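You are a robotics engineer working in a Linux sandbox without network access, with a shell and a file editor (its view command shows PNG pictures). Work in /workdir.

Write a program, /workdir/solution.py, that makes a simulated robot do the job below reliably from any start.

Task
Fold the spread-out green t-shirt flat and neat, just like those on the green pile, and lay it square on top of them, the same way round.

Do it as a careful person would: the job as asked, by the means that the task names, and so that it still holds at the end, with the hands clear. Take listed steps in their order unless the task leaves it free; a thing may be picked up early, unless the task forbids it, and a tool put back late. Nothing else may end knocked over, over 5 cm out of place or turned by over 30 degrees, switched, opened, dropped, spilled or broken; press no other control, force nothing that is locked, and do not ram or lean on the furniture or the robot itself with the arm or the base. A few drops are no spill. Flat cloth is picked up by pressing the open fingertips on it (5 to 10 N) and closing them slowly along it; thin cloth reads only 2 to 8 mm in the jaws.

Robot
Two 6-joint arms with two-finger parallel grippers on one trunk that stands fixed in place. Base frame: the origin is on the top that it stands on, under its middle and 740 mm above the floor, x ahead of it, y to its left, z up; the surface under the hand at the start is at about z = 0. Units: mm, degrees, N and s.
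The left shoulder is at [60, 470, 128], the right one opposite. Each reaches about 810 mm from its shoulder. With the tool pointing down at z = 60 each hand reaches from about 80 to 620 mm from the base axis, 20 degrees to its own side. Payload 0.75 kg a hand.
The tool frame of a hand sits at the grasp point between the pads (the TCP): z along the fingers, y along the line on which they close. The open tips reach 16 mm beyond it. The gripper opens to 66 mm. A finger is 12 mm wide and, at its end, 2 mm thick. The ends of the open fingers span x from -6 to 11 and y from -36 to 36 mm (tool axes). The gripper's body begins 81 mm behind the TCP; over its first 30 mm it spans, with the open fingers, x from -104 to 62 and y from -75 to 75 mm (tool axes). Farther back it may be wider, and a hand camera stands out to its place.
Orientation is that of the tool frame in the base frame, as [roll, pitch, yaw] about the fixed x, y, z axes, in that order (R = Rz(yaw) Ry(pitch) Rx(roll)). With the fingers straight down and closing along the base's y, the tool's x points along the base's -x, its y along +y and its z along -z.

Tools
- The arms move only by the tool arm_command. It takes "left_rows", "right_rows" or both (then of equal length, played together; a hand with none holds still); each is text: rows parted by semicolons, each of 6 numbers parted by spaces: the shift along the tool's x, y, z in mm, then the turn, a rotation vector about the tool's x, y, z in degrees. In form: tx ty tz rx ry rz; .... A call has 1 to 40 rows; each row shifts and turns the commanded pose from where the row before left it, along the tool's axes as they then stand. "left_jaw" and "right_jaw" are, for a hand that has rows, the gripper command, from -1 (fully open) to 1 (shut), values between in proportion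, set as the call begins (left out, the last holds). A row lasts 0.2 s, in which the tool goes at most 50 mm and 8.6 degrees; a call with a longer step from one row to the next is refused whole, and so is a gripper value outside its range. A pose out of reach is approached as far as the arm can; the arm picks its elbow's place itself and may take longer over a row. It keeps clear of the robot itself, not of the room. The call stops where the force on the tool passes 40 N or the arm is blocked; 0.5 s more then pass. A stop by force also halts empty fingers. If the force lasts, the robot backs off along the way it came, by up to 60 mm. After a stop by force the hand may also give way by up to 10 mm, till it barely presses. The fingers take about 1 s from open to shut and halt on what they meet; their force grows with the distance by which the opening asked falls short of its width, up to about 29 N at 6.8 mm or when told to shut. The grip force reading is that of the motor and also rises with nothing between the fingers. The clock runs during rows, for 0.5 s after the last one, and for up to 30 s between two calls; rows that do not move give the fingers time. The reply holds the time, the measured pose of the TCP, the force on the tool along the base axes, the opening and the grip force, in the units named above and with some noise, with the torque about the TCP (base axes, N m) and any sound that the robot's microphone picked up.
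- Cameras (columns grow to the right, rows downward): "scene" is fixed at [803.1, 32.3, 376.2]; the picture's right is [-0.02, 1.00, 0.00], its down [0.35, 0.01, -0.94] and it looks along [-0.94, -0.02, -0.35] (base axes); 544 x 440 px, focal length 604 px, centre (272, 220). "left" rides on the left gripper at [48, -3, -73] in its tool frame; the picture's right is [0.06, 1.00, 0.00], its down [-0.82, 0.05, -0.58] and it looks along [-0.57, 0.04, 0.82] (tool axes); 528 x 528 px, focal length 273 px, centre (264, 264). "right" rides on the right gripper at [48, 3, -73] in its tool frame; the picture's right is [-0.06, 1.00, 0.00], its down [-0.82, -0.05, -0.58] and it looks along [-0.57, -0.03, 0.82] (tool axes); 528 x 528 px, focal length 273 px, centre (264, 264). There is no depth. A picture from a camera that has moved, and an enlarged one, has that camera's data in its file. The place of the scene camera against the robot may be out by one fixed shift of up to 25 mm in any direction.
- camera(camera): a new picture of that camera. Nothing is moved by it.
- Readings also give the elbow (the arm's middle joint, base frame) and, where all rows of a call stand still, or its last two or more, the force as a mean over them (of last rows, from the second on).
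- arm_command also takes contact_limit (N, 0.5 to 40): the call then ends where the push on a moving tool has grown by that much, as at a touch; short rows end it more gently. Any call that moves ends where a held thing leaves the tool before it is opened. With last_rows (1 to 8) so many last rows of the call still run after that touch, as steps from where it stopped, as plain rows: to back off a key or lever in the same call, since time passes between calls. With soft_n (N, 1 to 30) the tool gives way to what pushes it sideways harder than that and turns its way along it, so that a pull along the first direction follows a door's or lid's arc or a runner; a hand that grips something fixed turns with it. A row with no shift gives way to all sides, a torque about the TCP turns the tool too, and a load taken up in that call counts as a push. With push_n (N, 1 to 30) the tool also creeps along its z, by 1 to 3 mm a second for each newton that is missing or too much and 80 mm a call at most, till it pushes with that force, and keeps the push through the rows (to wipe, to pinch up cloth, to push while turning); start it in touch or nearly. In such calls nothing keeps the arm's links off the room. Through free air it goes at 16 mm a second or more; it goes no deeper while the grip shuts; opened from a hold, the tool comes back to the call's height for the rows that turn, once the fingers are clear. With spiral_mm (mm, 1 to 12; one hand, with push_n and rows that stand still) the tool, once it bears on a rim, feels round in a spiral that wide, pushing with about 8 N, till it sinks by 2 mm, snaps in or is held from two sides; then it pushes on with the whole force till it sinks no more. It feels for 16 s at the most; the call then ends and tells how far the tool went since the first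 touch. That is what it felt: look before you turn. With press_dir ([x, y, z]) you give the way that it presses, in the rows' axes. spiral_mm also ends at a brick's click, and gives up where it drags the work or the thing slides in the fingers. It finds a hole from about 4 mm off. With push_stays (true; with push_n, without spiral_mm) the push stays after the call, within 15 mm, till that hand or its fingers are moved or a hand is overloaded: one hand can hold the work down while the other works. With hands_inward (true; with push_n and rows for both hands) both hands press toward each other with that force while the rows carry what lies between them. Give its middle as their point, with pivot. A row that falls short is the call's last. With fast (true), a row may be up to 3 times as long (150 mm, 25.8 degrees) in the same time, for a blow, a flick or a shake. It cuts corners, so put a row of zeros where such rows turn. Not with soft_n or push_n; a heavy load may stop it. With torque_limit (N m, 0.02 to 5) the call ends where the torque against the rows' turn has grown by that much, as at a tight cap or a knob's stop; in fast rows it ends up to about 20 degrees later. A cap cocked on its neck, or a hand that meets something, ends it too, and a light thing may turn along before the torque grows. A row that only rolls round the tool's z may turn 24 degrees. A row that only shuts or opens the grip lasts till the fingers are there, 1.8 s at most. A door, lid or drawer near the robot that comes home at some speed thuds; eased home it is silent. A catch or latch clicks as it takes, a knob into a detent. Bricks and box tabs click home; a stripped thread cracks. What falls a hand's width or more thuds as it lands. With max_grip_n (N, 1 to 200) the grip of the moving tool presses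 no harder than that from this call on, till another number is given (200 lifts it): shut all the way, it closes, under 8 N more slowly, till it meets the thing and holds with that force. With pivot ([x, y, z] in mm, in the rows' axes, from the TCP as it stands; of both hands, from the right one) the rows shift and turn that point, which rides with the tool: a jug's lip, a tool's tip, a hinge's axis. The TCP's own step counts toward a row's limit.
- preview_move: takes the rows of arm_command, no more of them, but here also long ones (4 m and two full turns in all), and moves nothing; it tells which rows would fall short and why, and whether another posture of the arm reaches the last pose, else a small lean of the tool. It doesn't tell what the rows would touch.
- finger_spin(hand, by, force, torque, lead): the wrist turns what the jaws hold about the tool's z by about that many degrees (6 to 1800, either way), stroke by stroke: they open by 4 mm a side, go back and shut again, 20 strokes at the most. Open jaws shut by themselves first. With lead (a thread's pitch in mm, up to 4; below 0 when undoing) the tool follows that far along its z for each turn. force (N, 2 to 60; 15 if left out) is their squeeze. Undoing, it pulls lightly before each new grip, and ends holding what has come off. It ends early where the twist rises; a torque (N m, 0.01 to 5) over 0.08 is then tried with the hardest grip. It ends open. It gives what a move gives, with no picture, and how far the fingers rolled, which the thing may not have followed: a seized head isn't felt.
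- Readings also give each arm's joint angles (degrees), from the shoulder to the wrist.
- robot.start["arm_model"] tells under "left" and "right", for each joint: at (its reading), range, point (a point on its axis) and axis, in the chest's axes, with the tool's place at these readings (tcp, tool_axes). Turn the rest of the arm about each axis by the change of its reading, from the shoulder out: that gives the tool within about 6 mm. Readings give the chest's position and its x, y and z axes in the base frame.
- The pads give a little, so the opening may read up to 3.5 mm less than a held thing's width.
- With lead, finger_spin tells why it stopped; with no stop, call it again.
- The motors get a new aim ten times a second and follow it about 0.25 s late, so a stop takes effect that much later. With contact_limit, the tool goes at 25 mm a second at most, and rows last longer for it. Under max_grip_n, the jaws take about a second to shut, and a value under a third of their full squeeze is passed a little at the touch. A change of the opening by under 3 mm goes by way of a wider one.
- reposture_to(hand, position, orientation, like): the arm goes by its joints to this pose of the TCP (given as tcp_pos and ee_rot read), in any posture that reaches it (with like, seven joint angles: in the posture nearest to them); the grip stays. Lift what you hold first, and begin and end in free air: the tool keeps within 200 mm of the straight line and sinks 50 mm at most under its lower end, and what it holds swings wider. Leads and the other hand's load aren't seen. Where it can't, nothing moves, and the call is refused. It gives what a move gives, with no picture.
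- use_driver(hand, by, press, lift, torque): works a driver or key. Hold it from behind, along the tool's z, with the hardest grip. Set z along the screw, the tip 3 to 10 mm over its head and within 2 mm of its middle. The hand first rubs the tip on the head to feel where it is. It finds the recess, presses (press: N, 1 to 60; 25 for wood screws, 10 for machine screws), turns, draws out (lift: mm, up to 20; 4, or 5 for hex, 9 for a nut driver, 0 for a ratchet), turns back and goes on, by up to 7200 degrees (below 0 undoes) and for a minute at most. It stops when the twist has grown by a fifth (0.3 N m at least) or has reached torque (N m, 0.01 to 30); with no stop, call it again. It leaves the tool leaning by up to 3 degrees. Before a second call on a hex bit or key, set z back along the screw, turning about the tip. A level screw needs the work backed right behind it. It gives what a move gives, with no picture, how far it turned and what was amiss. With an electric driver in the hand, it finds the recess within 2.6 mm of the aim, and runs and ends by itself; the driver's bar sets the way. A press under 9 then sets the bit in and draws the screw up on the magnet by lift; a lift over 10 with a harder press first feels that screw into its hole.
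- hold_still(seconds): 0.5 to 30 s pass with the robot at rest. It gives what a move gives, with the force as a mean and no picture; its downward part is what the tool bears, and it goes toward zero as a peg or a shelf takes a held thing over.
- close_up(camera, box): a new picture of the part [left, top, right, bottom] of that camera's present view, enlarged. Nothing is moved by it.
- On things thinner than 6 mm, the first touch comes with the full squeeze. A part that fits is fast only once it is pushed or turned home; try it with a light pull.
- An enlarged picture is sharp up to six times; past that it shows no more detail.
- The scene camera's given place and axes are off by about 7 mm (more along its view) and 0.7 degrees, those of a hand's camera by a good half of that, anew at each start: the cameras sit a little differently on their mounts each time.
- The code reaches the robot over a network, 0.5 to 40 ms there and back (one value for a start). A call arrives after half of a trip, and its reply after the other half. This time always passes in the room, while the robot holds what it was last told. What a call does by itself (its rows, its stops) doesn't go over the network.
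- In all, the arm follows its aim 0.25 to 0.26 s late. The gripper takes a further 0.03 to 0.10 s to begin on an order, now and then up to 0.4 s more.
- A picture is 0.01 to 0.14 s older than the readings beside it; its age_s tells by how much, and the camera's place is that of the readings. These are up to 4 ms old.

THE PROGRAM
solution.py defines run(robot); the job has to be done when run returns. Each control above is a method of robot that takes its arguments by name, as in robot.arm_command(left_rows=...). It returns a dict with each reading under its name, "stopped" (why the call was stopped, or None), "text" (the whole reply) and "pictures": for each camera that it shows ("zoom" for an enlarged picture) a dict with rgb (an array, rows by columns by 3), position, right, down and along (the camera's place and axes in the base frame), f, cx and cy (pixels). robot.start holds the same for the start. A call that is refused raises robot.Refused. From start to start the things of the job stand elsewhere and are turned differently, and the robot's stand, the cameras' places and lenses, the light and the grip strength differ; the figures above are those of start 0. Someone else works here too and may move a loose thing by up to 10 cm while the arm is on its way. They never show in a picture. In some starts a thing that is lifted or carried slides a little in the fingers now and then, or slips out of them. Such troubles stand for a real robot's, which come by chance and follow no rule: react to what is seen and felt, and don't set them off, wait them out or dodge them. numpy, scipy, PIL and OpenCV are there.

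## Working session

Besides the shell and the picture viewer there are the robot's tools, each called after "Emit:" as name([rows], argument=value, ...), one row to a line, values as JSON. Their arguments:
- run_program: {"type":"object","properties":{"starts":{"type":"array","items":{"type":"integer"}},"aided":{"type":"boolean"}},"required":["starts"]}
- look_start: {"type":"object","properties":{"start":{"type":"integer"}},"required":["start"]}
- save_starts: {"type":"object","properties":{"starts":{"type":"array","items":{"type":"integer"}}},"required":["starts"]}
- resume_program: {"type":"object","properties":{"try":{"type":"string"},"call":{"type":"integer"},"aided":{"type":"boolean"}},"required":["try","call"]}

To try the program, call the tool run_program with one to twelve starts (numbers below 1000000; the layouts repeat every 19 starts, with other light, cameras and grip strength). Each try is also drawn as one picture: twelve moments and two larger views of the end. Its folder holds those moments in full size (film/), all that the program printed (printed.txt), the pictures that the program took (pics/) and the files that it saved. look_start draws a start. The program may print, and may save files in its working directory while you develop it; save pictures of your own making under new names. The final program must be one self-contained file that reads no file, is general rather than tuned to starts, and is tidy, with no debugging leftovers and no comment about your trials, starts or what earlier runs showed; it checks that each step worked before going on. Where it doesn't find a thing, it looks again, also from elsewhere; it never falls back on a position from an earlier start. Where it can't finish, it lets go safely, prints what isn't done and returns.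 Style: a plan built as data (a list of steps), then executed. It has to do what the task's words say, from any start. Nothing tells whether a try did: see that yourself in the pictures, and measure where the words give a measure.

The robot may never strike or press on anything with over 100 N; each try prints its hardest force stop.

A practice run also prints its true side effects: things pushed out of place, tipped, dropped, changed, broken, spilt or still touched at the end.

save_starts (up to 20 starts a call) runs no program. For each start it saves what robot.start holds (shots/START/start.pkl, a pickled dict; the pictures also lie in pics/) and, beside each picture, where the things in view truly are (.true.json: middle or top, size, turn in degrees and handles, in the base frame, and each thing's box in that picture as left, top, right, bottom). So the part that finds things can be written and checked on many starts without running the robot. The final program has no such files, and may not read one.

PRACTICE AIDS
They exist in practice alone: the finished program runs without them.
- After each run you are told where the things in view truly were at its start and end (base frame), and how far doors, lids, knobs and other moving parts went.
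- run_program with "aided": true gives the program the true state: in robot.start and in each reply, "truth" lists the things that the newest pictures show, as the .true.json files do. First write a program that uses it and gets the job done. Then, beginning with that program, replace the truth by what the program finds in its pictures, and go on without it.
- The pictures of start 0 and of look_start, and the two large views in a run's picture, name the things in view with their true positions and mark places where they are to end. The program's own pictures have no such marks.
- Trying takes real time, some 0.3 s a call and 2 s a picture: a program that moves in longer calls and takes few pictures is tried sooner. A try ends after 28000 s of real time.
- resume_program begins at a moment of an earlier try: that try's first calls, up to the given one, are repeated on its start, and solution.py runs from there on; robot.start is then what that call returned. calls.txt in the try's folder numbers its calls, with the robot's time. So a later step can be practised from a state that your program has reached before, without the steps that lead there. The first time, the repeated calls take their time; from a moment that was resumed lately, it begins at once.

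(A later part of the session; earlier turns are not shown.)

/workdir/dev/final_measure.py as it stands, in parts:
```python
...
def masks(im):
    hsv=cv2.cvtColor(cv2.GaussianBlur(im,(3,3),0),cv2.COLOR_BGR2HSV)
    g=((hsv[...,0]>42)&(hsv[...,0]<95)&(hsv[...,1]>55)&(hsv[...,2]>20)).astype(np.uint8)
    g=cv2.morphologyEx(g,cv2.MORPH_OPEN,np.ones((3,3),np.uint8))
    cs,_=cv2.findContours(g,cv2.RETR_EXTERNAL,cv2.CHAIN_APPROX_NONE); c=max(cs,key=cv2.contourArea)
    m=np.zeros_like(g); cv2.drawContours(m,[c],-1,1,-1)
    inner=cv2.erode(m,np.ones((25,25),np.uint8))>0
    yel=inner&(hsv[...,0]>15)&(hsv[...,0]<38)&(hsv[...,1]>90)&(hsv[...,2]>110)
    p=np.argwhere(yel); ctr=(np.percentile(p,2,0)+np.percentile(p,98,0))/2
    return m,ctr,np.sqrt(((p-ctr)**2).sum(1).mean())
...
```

Emit:
run_program(starts=[313,314,315,316,317,318,319,48211,170093,402577,655130,918446])

```text
start 313: the program ran to its end; ended at 320 s after 189 calls; force stops 0; side effects: none; picture: runs/043_start313/film.png
truly, at the start (base frame, mm): green t-shirt middle [324.0, -100.0, 2.0], its own corners (two of the hem, then the upper outer ends) [[108.0, 87.0, 2.0], [79.0, -245.0, 2.0], [415.0, -361.0, 3.0], [459.0, 141.0, 3.0]], the middle of its top edge [526.0, -118.0, 2.0], 100% lying open; folded green t-shirt middle [374.0, 309.0, 52.0], turned 90.0 degrees; folded green t-shirt middle [368.0, 315.0, 31.0], turned 91.0 degrees; folded green t-shirt middle [365.0, 311.0, 10.0], turned 89.0 degrees
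truly, at the end (base frame, mm): green t-shirt middle [395.0, 314.0, 73.0], its own corners (two of the hem, then the upper outer ends) [[319.0, 275.0, 74.0], [320.0, 370.0, 71.0], [380.0, 294.0, 67.0], [348.0, 344.0, 75.0]], the middle of its top edge [276.0, 313.0, 64.0], 31% lying open; folded green t-shirt middle [381.0, 307.0, 52.0], turned 88.0 degrees; folded green t-shirt middle [367.0, 311.0, 31.0], turned 90.0 degrees; folded green t-shirt middle [363.0, 310.0, 10.0], turned 90.0 degrees
The shirt lies folded on the pile.

start 314: the program ran to its end; ended at 331 s after 193 calls; force stops 0; side effects: none; picture: runs/043_start314/film.png
truly, at the start (base frame, mm): green t-shirt middle [297.0, 20.0, 2.0], its own corners (two of the hem, then the upper outer ends) [[61.0, 180.0, 2.0], [71.0, -153.0, 2.0], [419.0, -229.0, 3.0], [404.0, 276.0, 3.0]], the middle of its top edge [500.0, 26.0, 2.0], 100% lying open; folded green t-shirt middle [374.0, 409.0, 52.0], turned 90.0 degrees; folded green t-shirt middle [368.0, 415.0, 31.0], turned 91.0 degrees; folded green t-shirt middle [365.0, 411.0, 10.0], turned 89.0 degrees
truly, at the end (base frame, mm): green t-shirt middle [390.0, 398.0, 74.0], its own corners (two of the hem, then the upper outer ends) [[321.0, 380.0, 71.0], [315.0, 440.0, 72.0], [380.0, 360.0, 71.0], [330.0, 447.0, 76.0]], the middle of its top edge [271.0, 392.0, 64.0], 28% lying open; folded green t-shirt middle [371.0, 398.0, 52.0], turned 90.0 degrees; folded green t-shirt middle [357.0, 401.0, 31.0], turned 91.0 degrees; folded green t-shirt middle [355.0, 401.0, 10.0], turned 91.0 degrees
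Not done: the shirt lies askew on the pile.

start 315: the program ran to its end; ended at 327 s after 193 calls; force stops 0; side effects: none; picture: runs/043_start315/film.png
truly, at the start (base frame, mm): green t-shirt middle [301.0, -2.0, 2.0], its own corners (two of the hem, then the upper outer ends) [[55.0, 141.0, 2.0], [87.0, -190.0, 2.0], [439.0, -243.0, 3.0], [391.0, 260.0, 3.0]], the middle of its top edge [503.0, 17.0, 2.0], 100% lying open; folded green t-shirt middle [374.0, 409.0, 52.0], turned 90.0 degrees; folded green t-shirt middle [368.0, 415.0, 31.0], turned 91.0 degrees; folded green t-shirt middle [365.0, 411.0, 10.0], turned 89.0 degrees
truly, at the end (base frame, mm): green t-shirt middle [385.0, 417.0, 74.0], its own corners (two of the hem, then the upper outer ends) [[299.0, 389.0, 73.0], [308.0, 460.0, 76.0], [394.0, 434.0, 75.0], [339.0, 436.0, 75.0]], the middle of its top edge [274.0, 409.0, 66.0], 30% lying open; folded green t-shirt middle [367.0, 410.0, 52.0], turned 89.0 degrees; folded green t-shirt middle [355.0, 413.0, 31.0], turned 91.0 degrees; folded green t-shirt middle [354.0, 413.0, 10.0], turned 91.0 degrees
The shirt lies folded on the pile.

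start 316: the program ran to its end; ended at 372 s after 216 calls; force stops 0; side effects: none; picture: runs/043_start316/film.png
truly, at the start (base frame, mm): green t-shirt middle [290.0, -15.0, 2.0], its own corners (two of the hem, then the upper outer ends) [[74.0, 172.0, 2.0], [45.0, -160.0, 2.0], [382.0, -276.0, 3.0], [426.0, 227.0, 3.0]], the middle of its top edge [492.0, -32.0, 2.0], 100% lying open; folded green t-shirt middle [374.0, 409.0, 52.0], turned 90.0 degrees; folded green t-shirt middle [368.0, 415.0, 31.0], turned 91.0 degrees; folded green t-shirt middle [365.0, 411.0, 10.0], turned 89.0 degrees
truly, at the end (base frame, mm): green t-shirt middle [380.0, 404.0, 74.0], its own corners (two of the hem, then the upper outer ends) [[294.0, 373.0, 71.0], [290.0, 451.0, 71.0], [381.0, 392.0, 67.0], [345.0, 439.0, 79.0]], the middle of its top edge [272.0, 417.0, 67.0], 28% lying open; folded green t-shirt middle [381.0, 404.0, 52.0], turned 88.0 degrees; folded green t-shirt middle [364.0, 409.0, 31.0], turned 89.0 degrees; folded green t-shirt middle [362.0, 409.0, 10.0], turned 90.0 degrees
While trying to fold the left side in: the right hand holds too little cloth.
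The shirt lies folded on the pile.

start 317: the program ran to its end; ended at 340 s after 193 calls; force stops 0; side effects: none; picture: runs/043_start317/film.png
truly, at the start (base frame, mm): green t-shirt middle [289.0, 3.0, 2.0], its own corners (two of the hem, then the upper outer ends) [[50.0, 159.0, 2.0], [65.0, -174.0, 2.0], [415.0, -244.0, 3.0], [392.0, 260.0, 3.0]], the middle of its top edge [492.0, 12.0, 2.0], 100% lying open; folded green t-shirt middle [374.0, 409.0, 52.0], turned 90.0 degrees; folded green t-shirt middle [368.0, 415.0, 31.0], turned 91.0 degrees; folded green t-shirt middle [365.0, 411.0, 10.0], turned 89.0 degrees
truly, at the end (base frame, mm): green t-shirt middle [390.0, 411.0, 75.0], its own corners (two of the hem, then the upper outer ends) [[311.0, 372.0, 71.0], [305.0, 447.0, 72.0], [375.0, 354.0, 71.0], [350.0, 451.0, 76.0]], the middle of its top edge [275.0, 422.0, 65.0], 27% lying open; folded green t-shirt middle [377.0, 409.0, 52.0], turned 89.0 degrees; folded green t-shirt middle [362.0, 413.0, 31.0], turned 90.0 degrees; folded green t-shirt middle [359.0, 413.0, 10.0], turned 90.0 degrees
The shirt lies folded on the pile.

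start 318: the program ran to its end; ended at 337 s after 194 calls; force stops 0; side effects: none; picture: runs/043_start318/film.png
truly, at the start (base frame, mm): green t-shirt middle [280.0, 101.0, 2.0], its own corners (two of the hem, then the upper outer ends) [[52.0, 271.0, 2.0], [46.0, -62.0, 2.0], [390.0, -153.0, 3.0], [399.0, 351.0, 3.0]], the middle of its top edge [483.0, 97.0, 2.0], 100% lying open; folded green t-shirt middle [324.0, 509.0, 52.0], turned 90.0 degrees; folded green t-shirt middle [318.0, 515.0, 31.0], turned 91.0 degrees; folded green t-shirt middle [315.0, 511.0, 10.0], turned 89.0 degrees
truly, at the end (base frame, mm): green t-shirt middle [332.0, 506.0, 74.0], its own corners (two of the hem, then the upper outer ends) [[239.0, 463.0, 76.0], [256.0, 571.0, 72.0], [301.0, 469.0, 69.0], [304.0, 524.0, 71.0]], the middle of its top edge [224.0, 512.0, 64.0], 27% lying open; folded green t-shirt middle [331.0, 505.0, 52.0], turned 90.0 degrees; folded green t-shirt middle [311.0, 508.0, 31.0], turned 90.0 degrees; folded green t-shirt middle [310.0, 508.0, 10.0], turned 90.0 degrees
The shirt lies folded on the pile.

start 319: the program ran to its end; ended at 336 s after 193 calls; force stops 0; side effects: none; picture: runs/043_start319/film.png
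truly, at the start (base frame, mm): green t-shirt middle [323.0, 5.0, 2.0], its own corners (two of the hem, then the upper outer ends) [[93.0, 174.0, 2.0], [90.0, -159.0, 2.0], [435.0, -249.0, 3.0], [440.0, 256.0, 3.0]], the middle of its top edge [526.0, 3.0, 2.0], 100% lying open; folded green t-shirt middle [374.0, 409.0, 52.0], turned 90.0 degrees; folded green t-shirt middle [368.0, 415.0, 31.0], turned 91.0 degrees; folded green t-shirt middle [365.0, 411.0, 10.0], turned 89.0 degrees
truly, at the end (base frame, mm): green t-shirt middle [384.0, 404.0, 74.0], its own corners (two of the hem, then the upper outer ends) [[313.0, 364.0, 71.0], [316.0, 450.0, 72.0], [359.0, 362.0, 71.0], [349.0, 446.0, 76.0]], the middle of its top edge [261.0, 409.0, 62.0], 29% lying open; folded green t-shirt middle [377.0, 405.0, 52.0], turned 88.0 degrees; folded green t-shirt middle [363.0, 409.0, 31.0], turned 89.0 degrees; folded green t-shirt middle [361.0, 409.0, 10.0], turned 90.0 degrees
The shirt lies folded on the pile.

start 48211: the program ran to its end; ended at 325 s after 193 calls; force stops 0; side effects: none; picture: runs/043_start48211/film.png
truly, at the start (base frame, mm): green t-shirt middle [314.0, -54.0, 2.0], its own corners (two of the hem, then the upper outer ends) [[71.0, 96.0, 2.0], [95.0, -236.0, 2.0], [447.0, -297.0, 3.0], [411.0, 206.0, 3.0]], the middle of its top edge [516.0, -39.0, 2.0], 100% lying open; folded green t-shirt middle [374.0, 409.0, 52.0], turned 90.0 degrees; folded green t-shirt middle [368.0, 415.0, 31.0], turned 91.0 degrees; folded green t-shirt middle [365.0, 411.0, 10.0], turned 89.0 degrees
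truly, at the end (base frame, mm): green t-shirt middle [385.0, 412.0, 74.0], its own corners (two of the hem, then the upper outer ends) [[301.0, 384.0, 72.0], [309.0, 450.0, 70.0], [367.0, 389.0, 70.0], [354.0, 432.0, 72.0]], the middle of its top edge [273.0, 408.0, 64.0], 29% lying open; folded green t-shirt middle [373.0, 409.0, 52.0], turned 90.0 degrees; folded green t-shirt middle [359.0, 413.0, 31.0], turned 91.0 degrees; folded green t-shirt middle [357.0, 413.0, 10.0], turned 91.0 degrees
The shirt lies folded on the pile.

start 170093: the program ran to its end; ended at 326 s after 191 calls; force stops 0; side effects: none; picture: runs/043_start170093/film.png
truly, at the start (base frame, mm): green t-shirt middle [316.0, -49.0, 2.0], its own corners (two of the hem, then the upper outer ends) [[90.0, 124.0, 2.0], [79.0, -208.0, 2.0], [423.0, -305.0, 3.0], [439.0, 199.0, 3.0]], the middle of its top edge [519.0, -56.0, 2.0], 100% lying open; folded green t-shirt middle [374.0, 359.0, 52.0], turned 90.0 degrees; folded green t-shirt middle [368.0, 365.0, 31.0], turned 91.0 degrees; folded green t-shirt middle [365.0, 361.0, 10.0], turned 89.0 degrees
truly, at the end (base frame, mm): green t-shirt middle [386.0, 366.0, 75.0], its own corners (two of the hem, then the upper outer ends) [[301.0, 340.0, 73.0], [308.0, 431.0, 71.0], [404.0, 367.0, 70.0], [334.0, 407.0, 81.0]], the middle of its top edge [271.0, 359.0, 64.0], 28% lying open; folded green t-shirt middle [380.0, 360.0, 52.0], turned 88.0 degrees; folded green t-shirt middle [363.0, 363.0, 31.0], turned 90.0 degrees; folded green t-shirt middle [360.0, 360.0, 10.0], turned 90.0 degrees
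The shirt lies folded on the pile.

start 402577: the program ran to its end; ended at 323 s after 191 calls; force stops 0; side effects: none; picture: runs/043_start402577/film.png
truly, at the start (base frame, mm): green t-shirt middle [316.0, -49.0, 2.0], its own corners (two of the hem, then the upper outer ends) [[90.0, 124.0, 2.0], [79.0, -208.0, 2.0], [423.0, -305.0, 3.0], [439.0, 199.0, 3.0]], the middle of its top edge [519.0, -56.0, 2.0], 100% lying open; folded green t-shirt middle [374.0, 359.0, 52.0], turned 90.0 degrees; folded green t-shirt middle [368.0, 365.0, 31.0], turned 91.0 degrees; folded green t-shirt middle [365.0, 361.0, 10.0], turned 89.0 degrees
truly, at the end (base frame, mm): green t-shirt middle [388.0, 368.0, 74.0], its own corners (two of the hem, then the upper outer ends) [[313.0, 323.0, 73.0], [309.0, 410.0, 76.0], [373.0, 337.0, 69.0], [342.0, 411.0, 76.0]], the middle of its top edge [272.0, 375.0, 64.0], 29% lying open; folded green t-shirt middle [382.0, 359.0, 52.0], turned 89.0 degrees; folded green t-shirt middle [362.0, 362.0, 31.0], turned 91.0 degrees; folded green t-shirt middle [359.0, 361.0, 10.0], turned 91.0 degrees
The shirt lies folded on the pile.

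start 655130: the program ran to its end; ended at 336 s after 193 calls; force stops 0; side effects: none; picture: runs/043_start655130/film.png
truly, at the start (base frame, mm): green t-shirt middle [297.0, 20.0, 2.0], its own corners (two of the hem, then the upper outer ends) [[61.0, 180.0, 2.0], [71.0, -153.0, 2.0], [419.0, -229.0, 3.0], [404.0, 276.0, 3.0]], the middle of its top edge [500.0, 26.0, 2.0], 100% lying open; folded green t-shirt middle [374.0, 409.0, 52.0], turned 90.0 degrees; folded green t-shirt middle [368.0, 415.0, 31.0], turned 91.0 degrees; folded green t-shirt middle [365.0, 411.0, 10.0], turned 89.0 degrees
truly, at the end (base frame, mm): green t-shirt middle [381.0, 413.0, 74.0], its own corners (two of the hem, then the upper outer ends) [[311.0, 378.0, 72.0], [308.0, 454.0, 72.0], [378.0, 392.0, 70.0], [334.0, 460.0, 77.0]], the middle of its top edge [261.0, 411.0, 64.0], 29% lying open; folded green t-shirt middle [370.0, 406.0, 52.0], turned 88.0 degrees; folded green t-shirt middle [354.0, 410.0, 31.0], turned 90.0 degrees; folded green t-shirt middle [352.0, 409.0, 10.0], turned 91.0 degrees
The shirt lies folded on the pile.

start 918446: the program ran to its end; ended at 324 s after 192 calls; force stops 0; side effects: none; picture: runs/043_start918446/film.png
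truly, at the start (base frame, mm): green t-shirt middle [316.0, -49.0, 2.0], its own corners (two of the hem, then the upper outer ends) [[90.0, 124.0, 2.0], [79.0, -208.0, 2.0], [423.0, -305.0, 3.0], [439.0, 199.0, 3.0]], the middle of its top edge [519.0, -56.0, 2.0], 100% lying open; folded green t-shirt middle [374.0, 359.0, 52.0], turned 90.0 degrees; folded green t-shirt middle [368.0, 365.0, 31.0], turned 91.0 degrees; folded green t-shirt middle [365.0, 361.0, 10.0], turned 89.0 degrees
truly, at the end (base frame, mm): green t-shirt middle [392.0, 363.0, 74.0], its own corners (two of the hem, then the upper outer ends) [[319.0, 343.0, 72.0], [331.0, 401.0, 73.0], [390.0, 358.0, 70.0], [334.0, 415.0, 82.0]], the middle of its top edge [273.0, 370.0, 64.0], 29% lying open; folded green t-shirt middle [373.0, 357.0, 52.0], turned 90.0 degrees; folded green t-shirt middle [363.0, 359.0, 31.0], turned 91.0 degrees; folded green t-shirt middle [360.0, 354.0, 10.0], turned 93.0 degrees
The shirt lies folded on the pile.
```

```bash
cd /workdir && sed -i "s/r\[-3:\]/r.split('start')[1]/g" dev/final_measure.py && python3 dev/final_measure.py 043 && cp pics/t.png pics/m043.png && python3 dev/final_ends.py 043 313 314 315 316 317 318 && cp pics/t.png pics/e1.png && python3 dev/final_ends.py 043 319 48211 170093 402577 655130 918446 && cp pics/t.png pics/e2.png
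```

```text
start | pile LxW | shirt LxW | top z | turn | edge offsets out(+) rear, collar, left, right | farthest point beyond pile edge | beyond own edge
170093 | 202 174 | 202 179 | 92.0 | 5.5 | [ 7 -8  5  3] | [11 -9 19  4] | [ 2 14 15 11] pile own [ 6 10  4  1]
313 | 203 172 | 212 193 | 88.0 | 9.0 | [14 -7 14  6] | [23 -5 15  7] | [ 7 16  1 11] pile own [ 4 10 10  2]
314 | 207 176 | 215 180 | 96.0 | -2.5 | [15 -6  3  0] | [17 -4  3  1] | [ 2 13  2  3] pile own [ 3 11  4  2]
315 | 202 171 | 203 191 | 94.0 | 1.5 | [ 14 -14  16   3] | [ 13 -11  19   6] | [ 1 12  4  3] pile own [3 9 2 2]
316 | 201 173 | 195 182 | 94.0 | 12.5 | [ 1 -7  6  2] | [ 7 -6 14  3] | [ 7 15  1 18] pile own [2 9 9 1]
317 | 201 171 | 204 172 | 92.0 | 2.5 | [ 15 -11   2  -1] | [ 14 -15   3   3] | [2 9 2 9] pile own [ 5 10  2  2]
318 | 207 177 | 206 192 | 92.0 | -1.0 | [  8 -10   9   6] | [ 8 -9 15 14] | [ 2 11  9 14] pile own [ 2 10  2  7]
319 | 201 175 | 208 175 | 102.0 | 1.5 | [11 -2  3 -5] | [11 -3  6 -7] | [ 6  8  3 10] pile own [ 3  8  2 12]
402577 | 201 173 | 206 185 | 96.0 | 3.0 | [12 -9 12 -1] | [15 -7 16 -1] | [2 8 2 6] pile own [3 9 1 4]
48211 | 201 173 | 202 184 | 98.0 | 0.0 | [ 11 -10   8   3] | [11 -5  9  2] | [ 2 14  3  7] pile own [2 9 2 8]Traceback (most recent call last):
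  File "/workdir/dev/final_measure.py", line 46, in <module>
    pi,pm,sh,size,_=pair(before[1],before[2],61,c)
                    ~~~~^^^^^^^^^^^^^^^^^^^^^^^^^^
  File "/workdir/dev/final_measure.py", line 22, in pair
    ims=[ortho(v,z,c) for v in (a,b)]; ms=[masks(i) for i in ims]
                                           ~~~~~^^^
  File "/workdir/dev/final_measure.py", line 19, in masks
    p=np.argwhere(yel); ctr=(np.percentile(p,2,0)+np.percentile(p,98,0))/2
                             ~~~~~~~~~~~~~^^^^^^^
    return _quantile_unchecked(
        a, q, axis, out, overwrite_input, method, keepdims, weights)
    return _ureduce(a,
                    func=_quantile_ureduce_func,
    ...<5 lines>...
                    overwrite_input=overwrite_input,
                    method=method)
    r = func(a, **kwargs)
    result = _quantile(arr,
                       quantiles=q,
    ...<2 lines>...
                       out=out,
                       weights=wgt)
    previous = arr[previous_indexes]
               ~~~^^^^^^^^^^^^^^^^^^
IndexError: index 0 is out of bounds for axis 0 with size 0
```

View /workdir/pics/m043.png

```text
The path /workdir/pics/m043.png does not exist. Please provide a valid path.
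```

View /workdir/pics/e1.png

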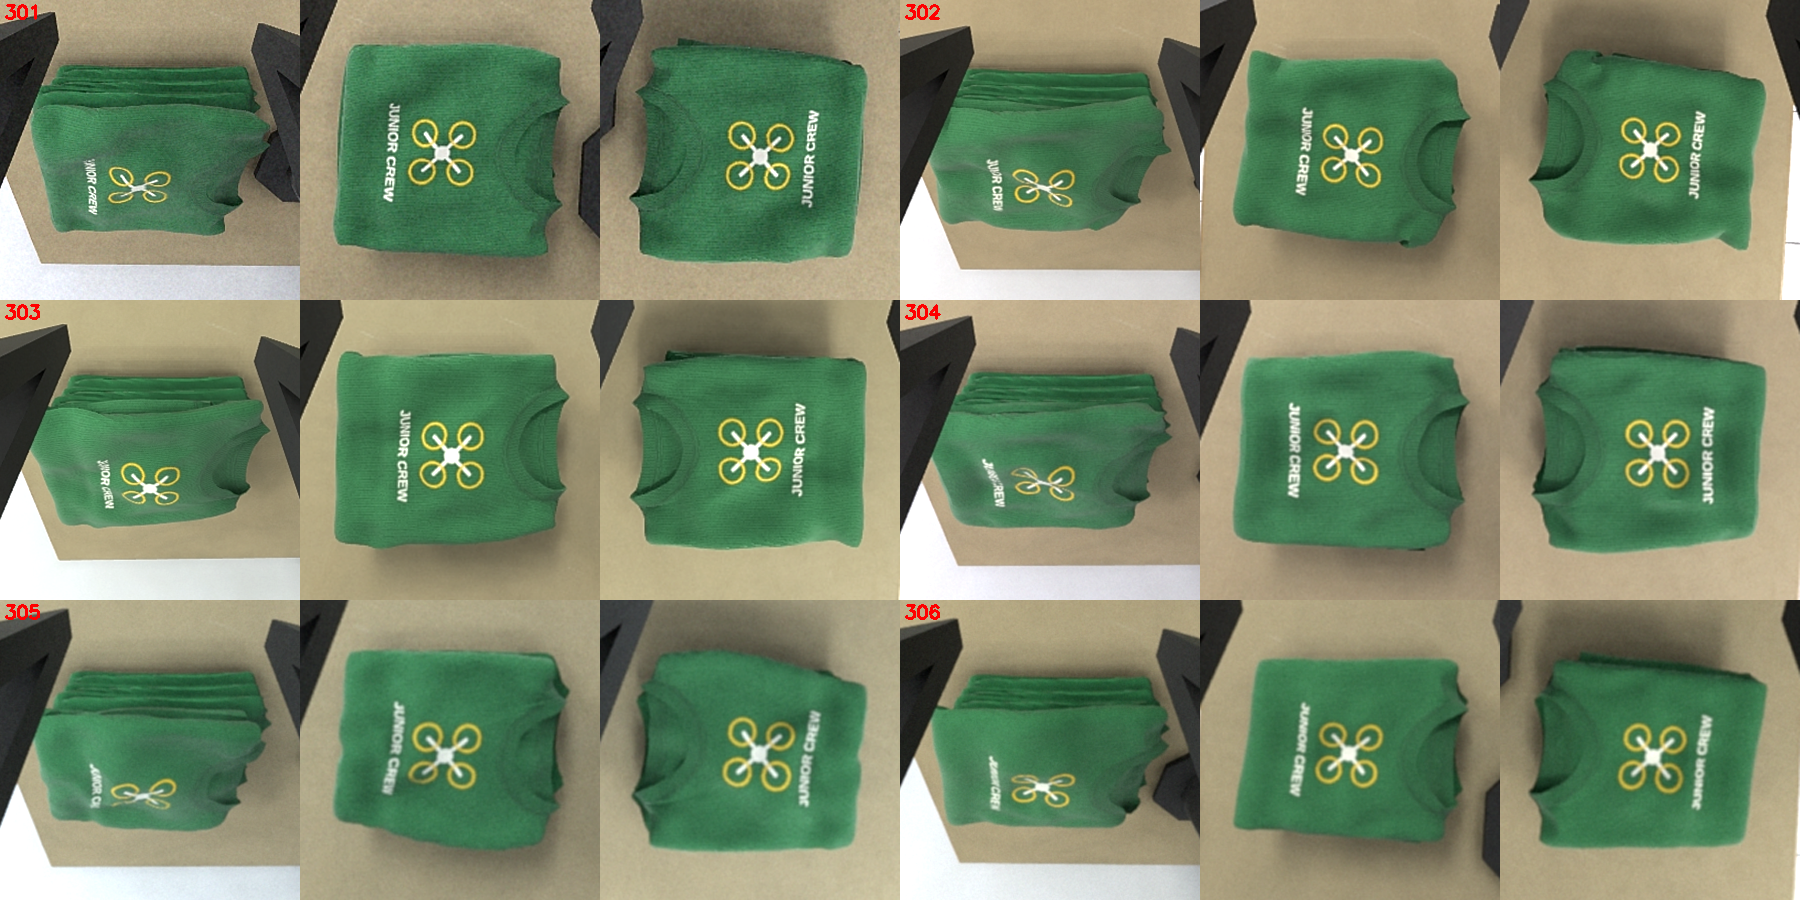

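View /workdir/pics/e2.png

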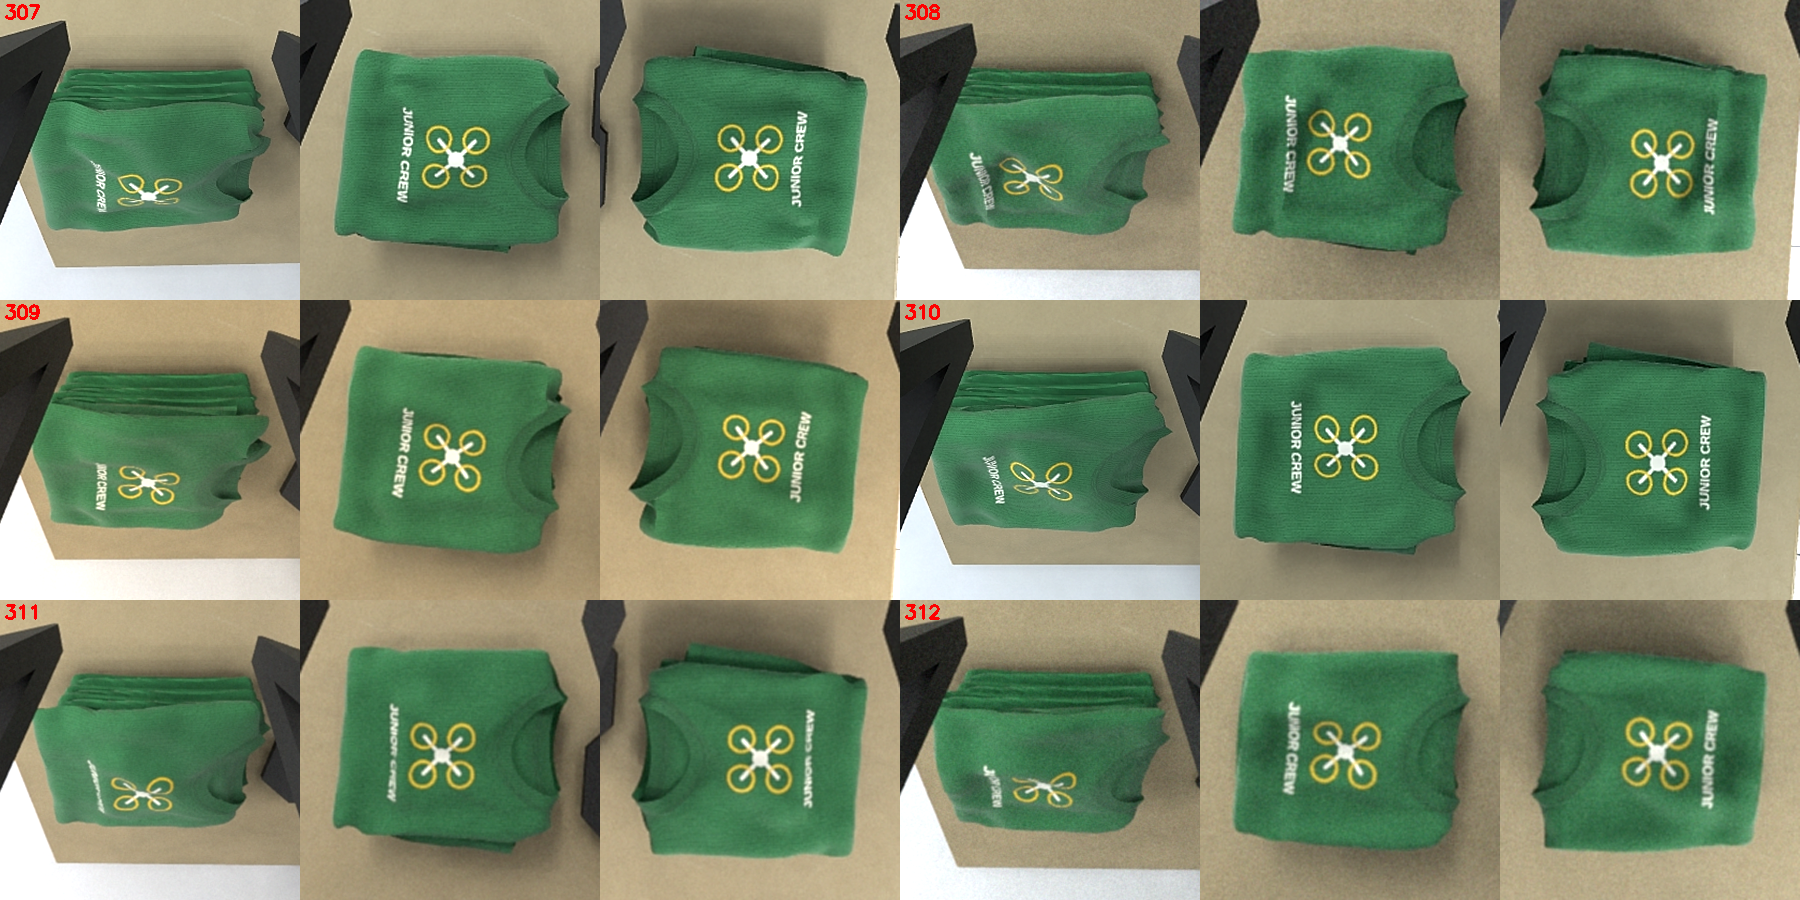

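```bash
cd /workdir && rm -f pics/e1.png pics/e2.png pics/t.png && python3 - <<'EOF'
s=open('dev/final_measure.py').read()
s=s.replace("yel=inner&(hsv[...,0]>15)&(hsv[...,0]<38)&(hsv[...,1]>90)&(hsv[...,2]>110)",
"b,gr,rd=np.moveaxis(np.float32(cv2.GaussianBlur(im,(3,3),0)),-1,0); yel=inner&(rd>0.75*gr)&(b<0.68*rd)&(rd>0.8*np.median(gr[inner]))")
open('dev/final_measure.py','w').write(s)
EOF
python3 dev/final_measure.py 043 && cp pics/t.png pics/m043.png; python3 dev/final_ends.py 043 313 314 315 316 317 318 && cp pics/t.png pics/e1.png && python3 dev/final_ends.py 043 319 48211 170093 402577 655130 918446 && cp pics/t.png pics/e2.png; ls pics/m043.png pics/e?.png
```

```text
start | pile LxW | shirt LxW | top z | turn | edge offsets out(+) rear, collar, left, right | farthest point beyond pile edge | beyond own edge
170093 | 202 173 | 203 179 | 92.0 | 3.5 | [ 7 -6  3  3] | [ 9 -5 20  5] | [ 2 13 15 12] pile own [4 9 2 4]
313 | 202 174 | 212 192 | 90.0 | 9.5 | [13 -7 11  4] | [23 -5 13  5] | [ 5 15  1 10] pile own [ 6 11 11  2]
314 | 208 175 | 215 180 | 94.0 | -2.0 | [15 -7  3  1] | [15 -5  4  1] | [ 2 12  2  3] pile own [4 9 4 2]
315 | 202 171 | 202 191 | 94.0 | 1.5 | [ 14 -14  16   4] | [ 13 -11  20   6] | [ 2 12  5  3] pile own [3 9 2 2]
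316 | 201 172 | 198 186 | 90.0 | 6.5 | [ 3 -6 10  6] | [ 6 -7 17  5] | [ 7 13  2 17] pile own [ 1 10  1  8]
317 | 201 172 | 204 173 | 92.0 | 4.0 | [ 14 -12   2  -1] | [ 16 -16   2   2] | [ 2 10  1  9] pile own [ 6 10  4  2]
318 | 208 180 | 204 191 | 94.0 | 0.0 | [  7 -11   7   4] | [ 8 -9 15 12] | [ 2 11  9 14] pile own [1 9 1 6]
319 | 199 172 | 210 172 | 94.0 | 7.0 | [10 -3  4 -4] | [15 -3  3 -3] | [2 8 6 8] pile own [ 7 13 12  1]
402577 | 201 171 | 206 185 | 94.0 | 3.0 | [12 -8 13  1] | [16 -6 16 -1] | [2 8 2 7] pile own [3 8 2 5]
48211 | 201 172 | 202 182 | 94.0 | 6.5 | [ 11 -10   6   2] | [ 16 -12   7   4] | [ 2 15  2  9] pile own [ 7 12  8  2]
655130 | 204 172 | 215 175 | 96.0 | -1.5 | [11 -2  8 -5] | [10 -1  9 -1] | [1 8 3 7] pile own [ 3 10  3  1]
918446 | 197 168 | 203 163 | 100.0 | -1.5 | [12 -6  2 -7] | [20 -5  6 -8] | [14  9  6  2] pile own [4 7 1 3]
(900, 1800, 3)
(900, 1800, 3)
pics/e1.png
pics/e2.png
pics/m043.png
```

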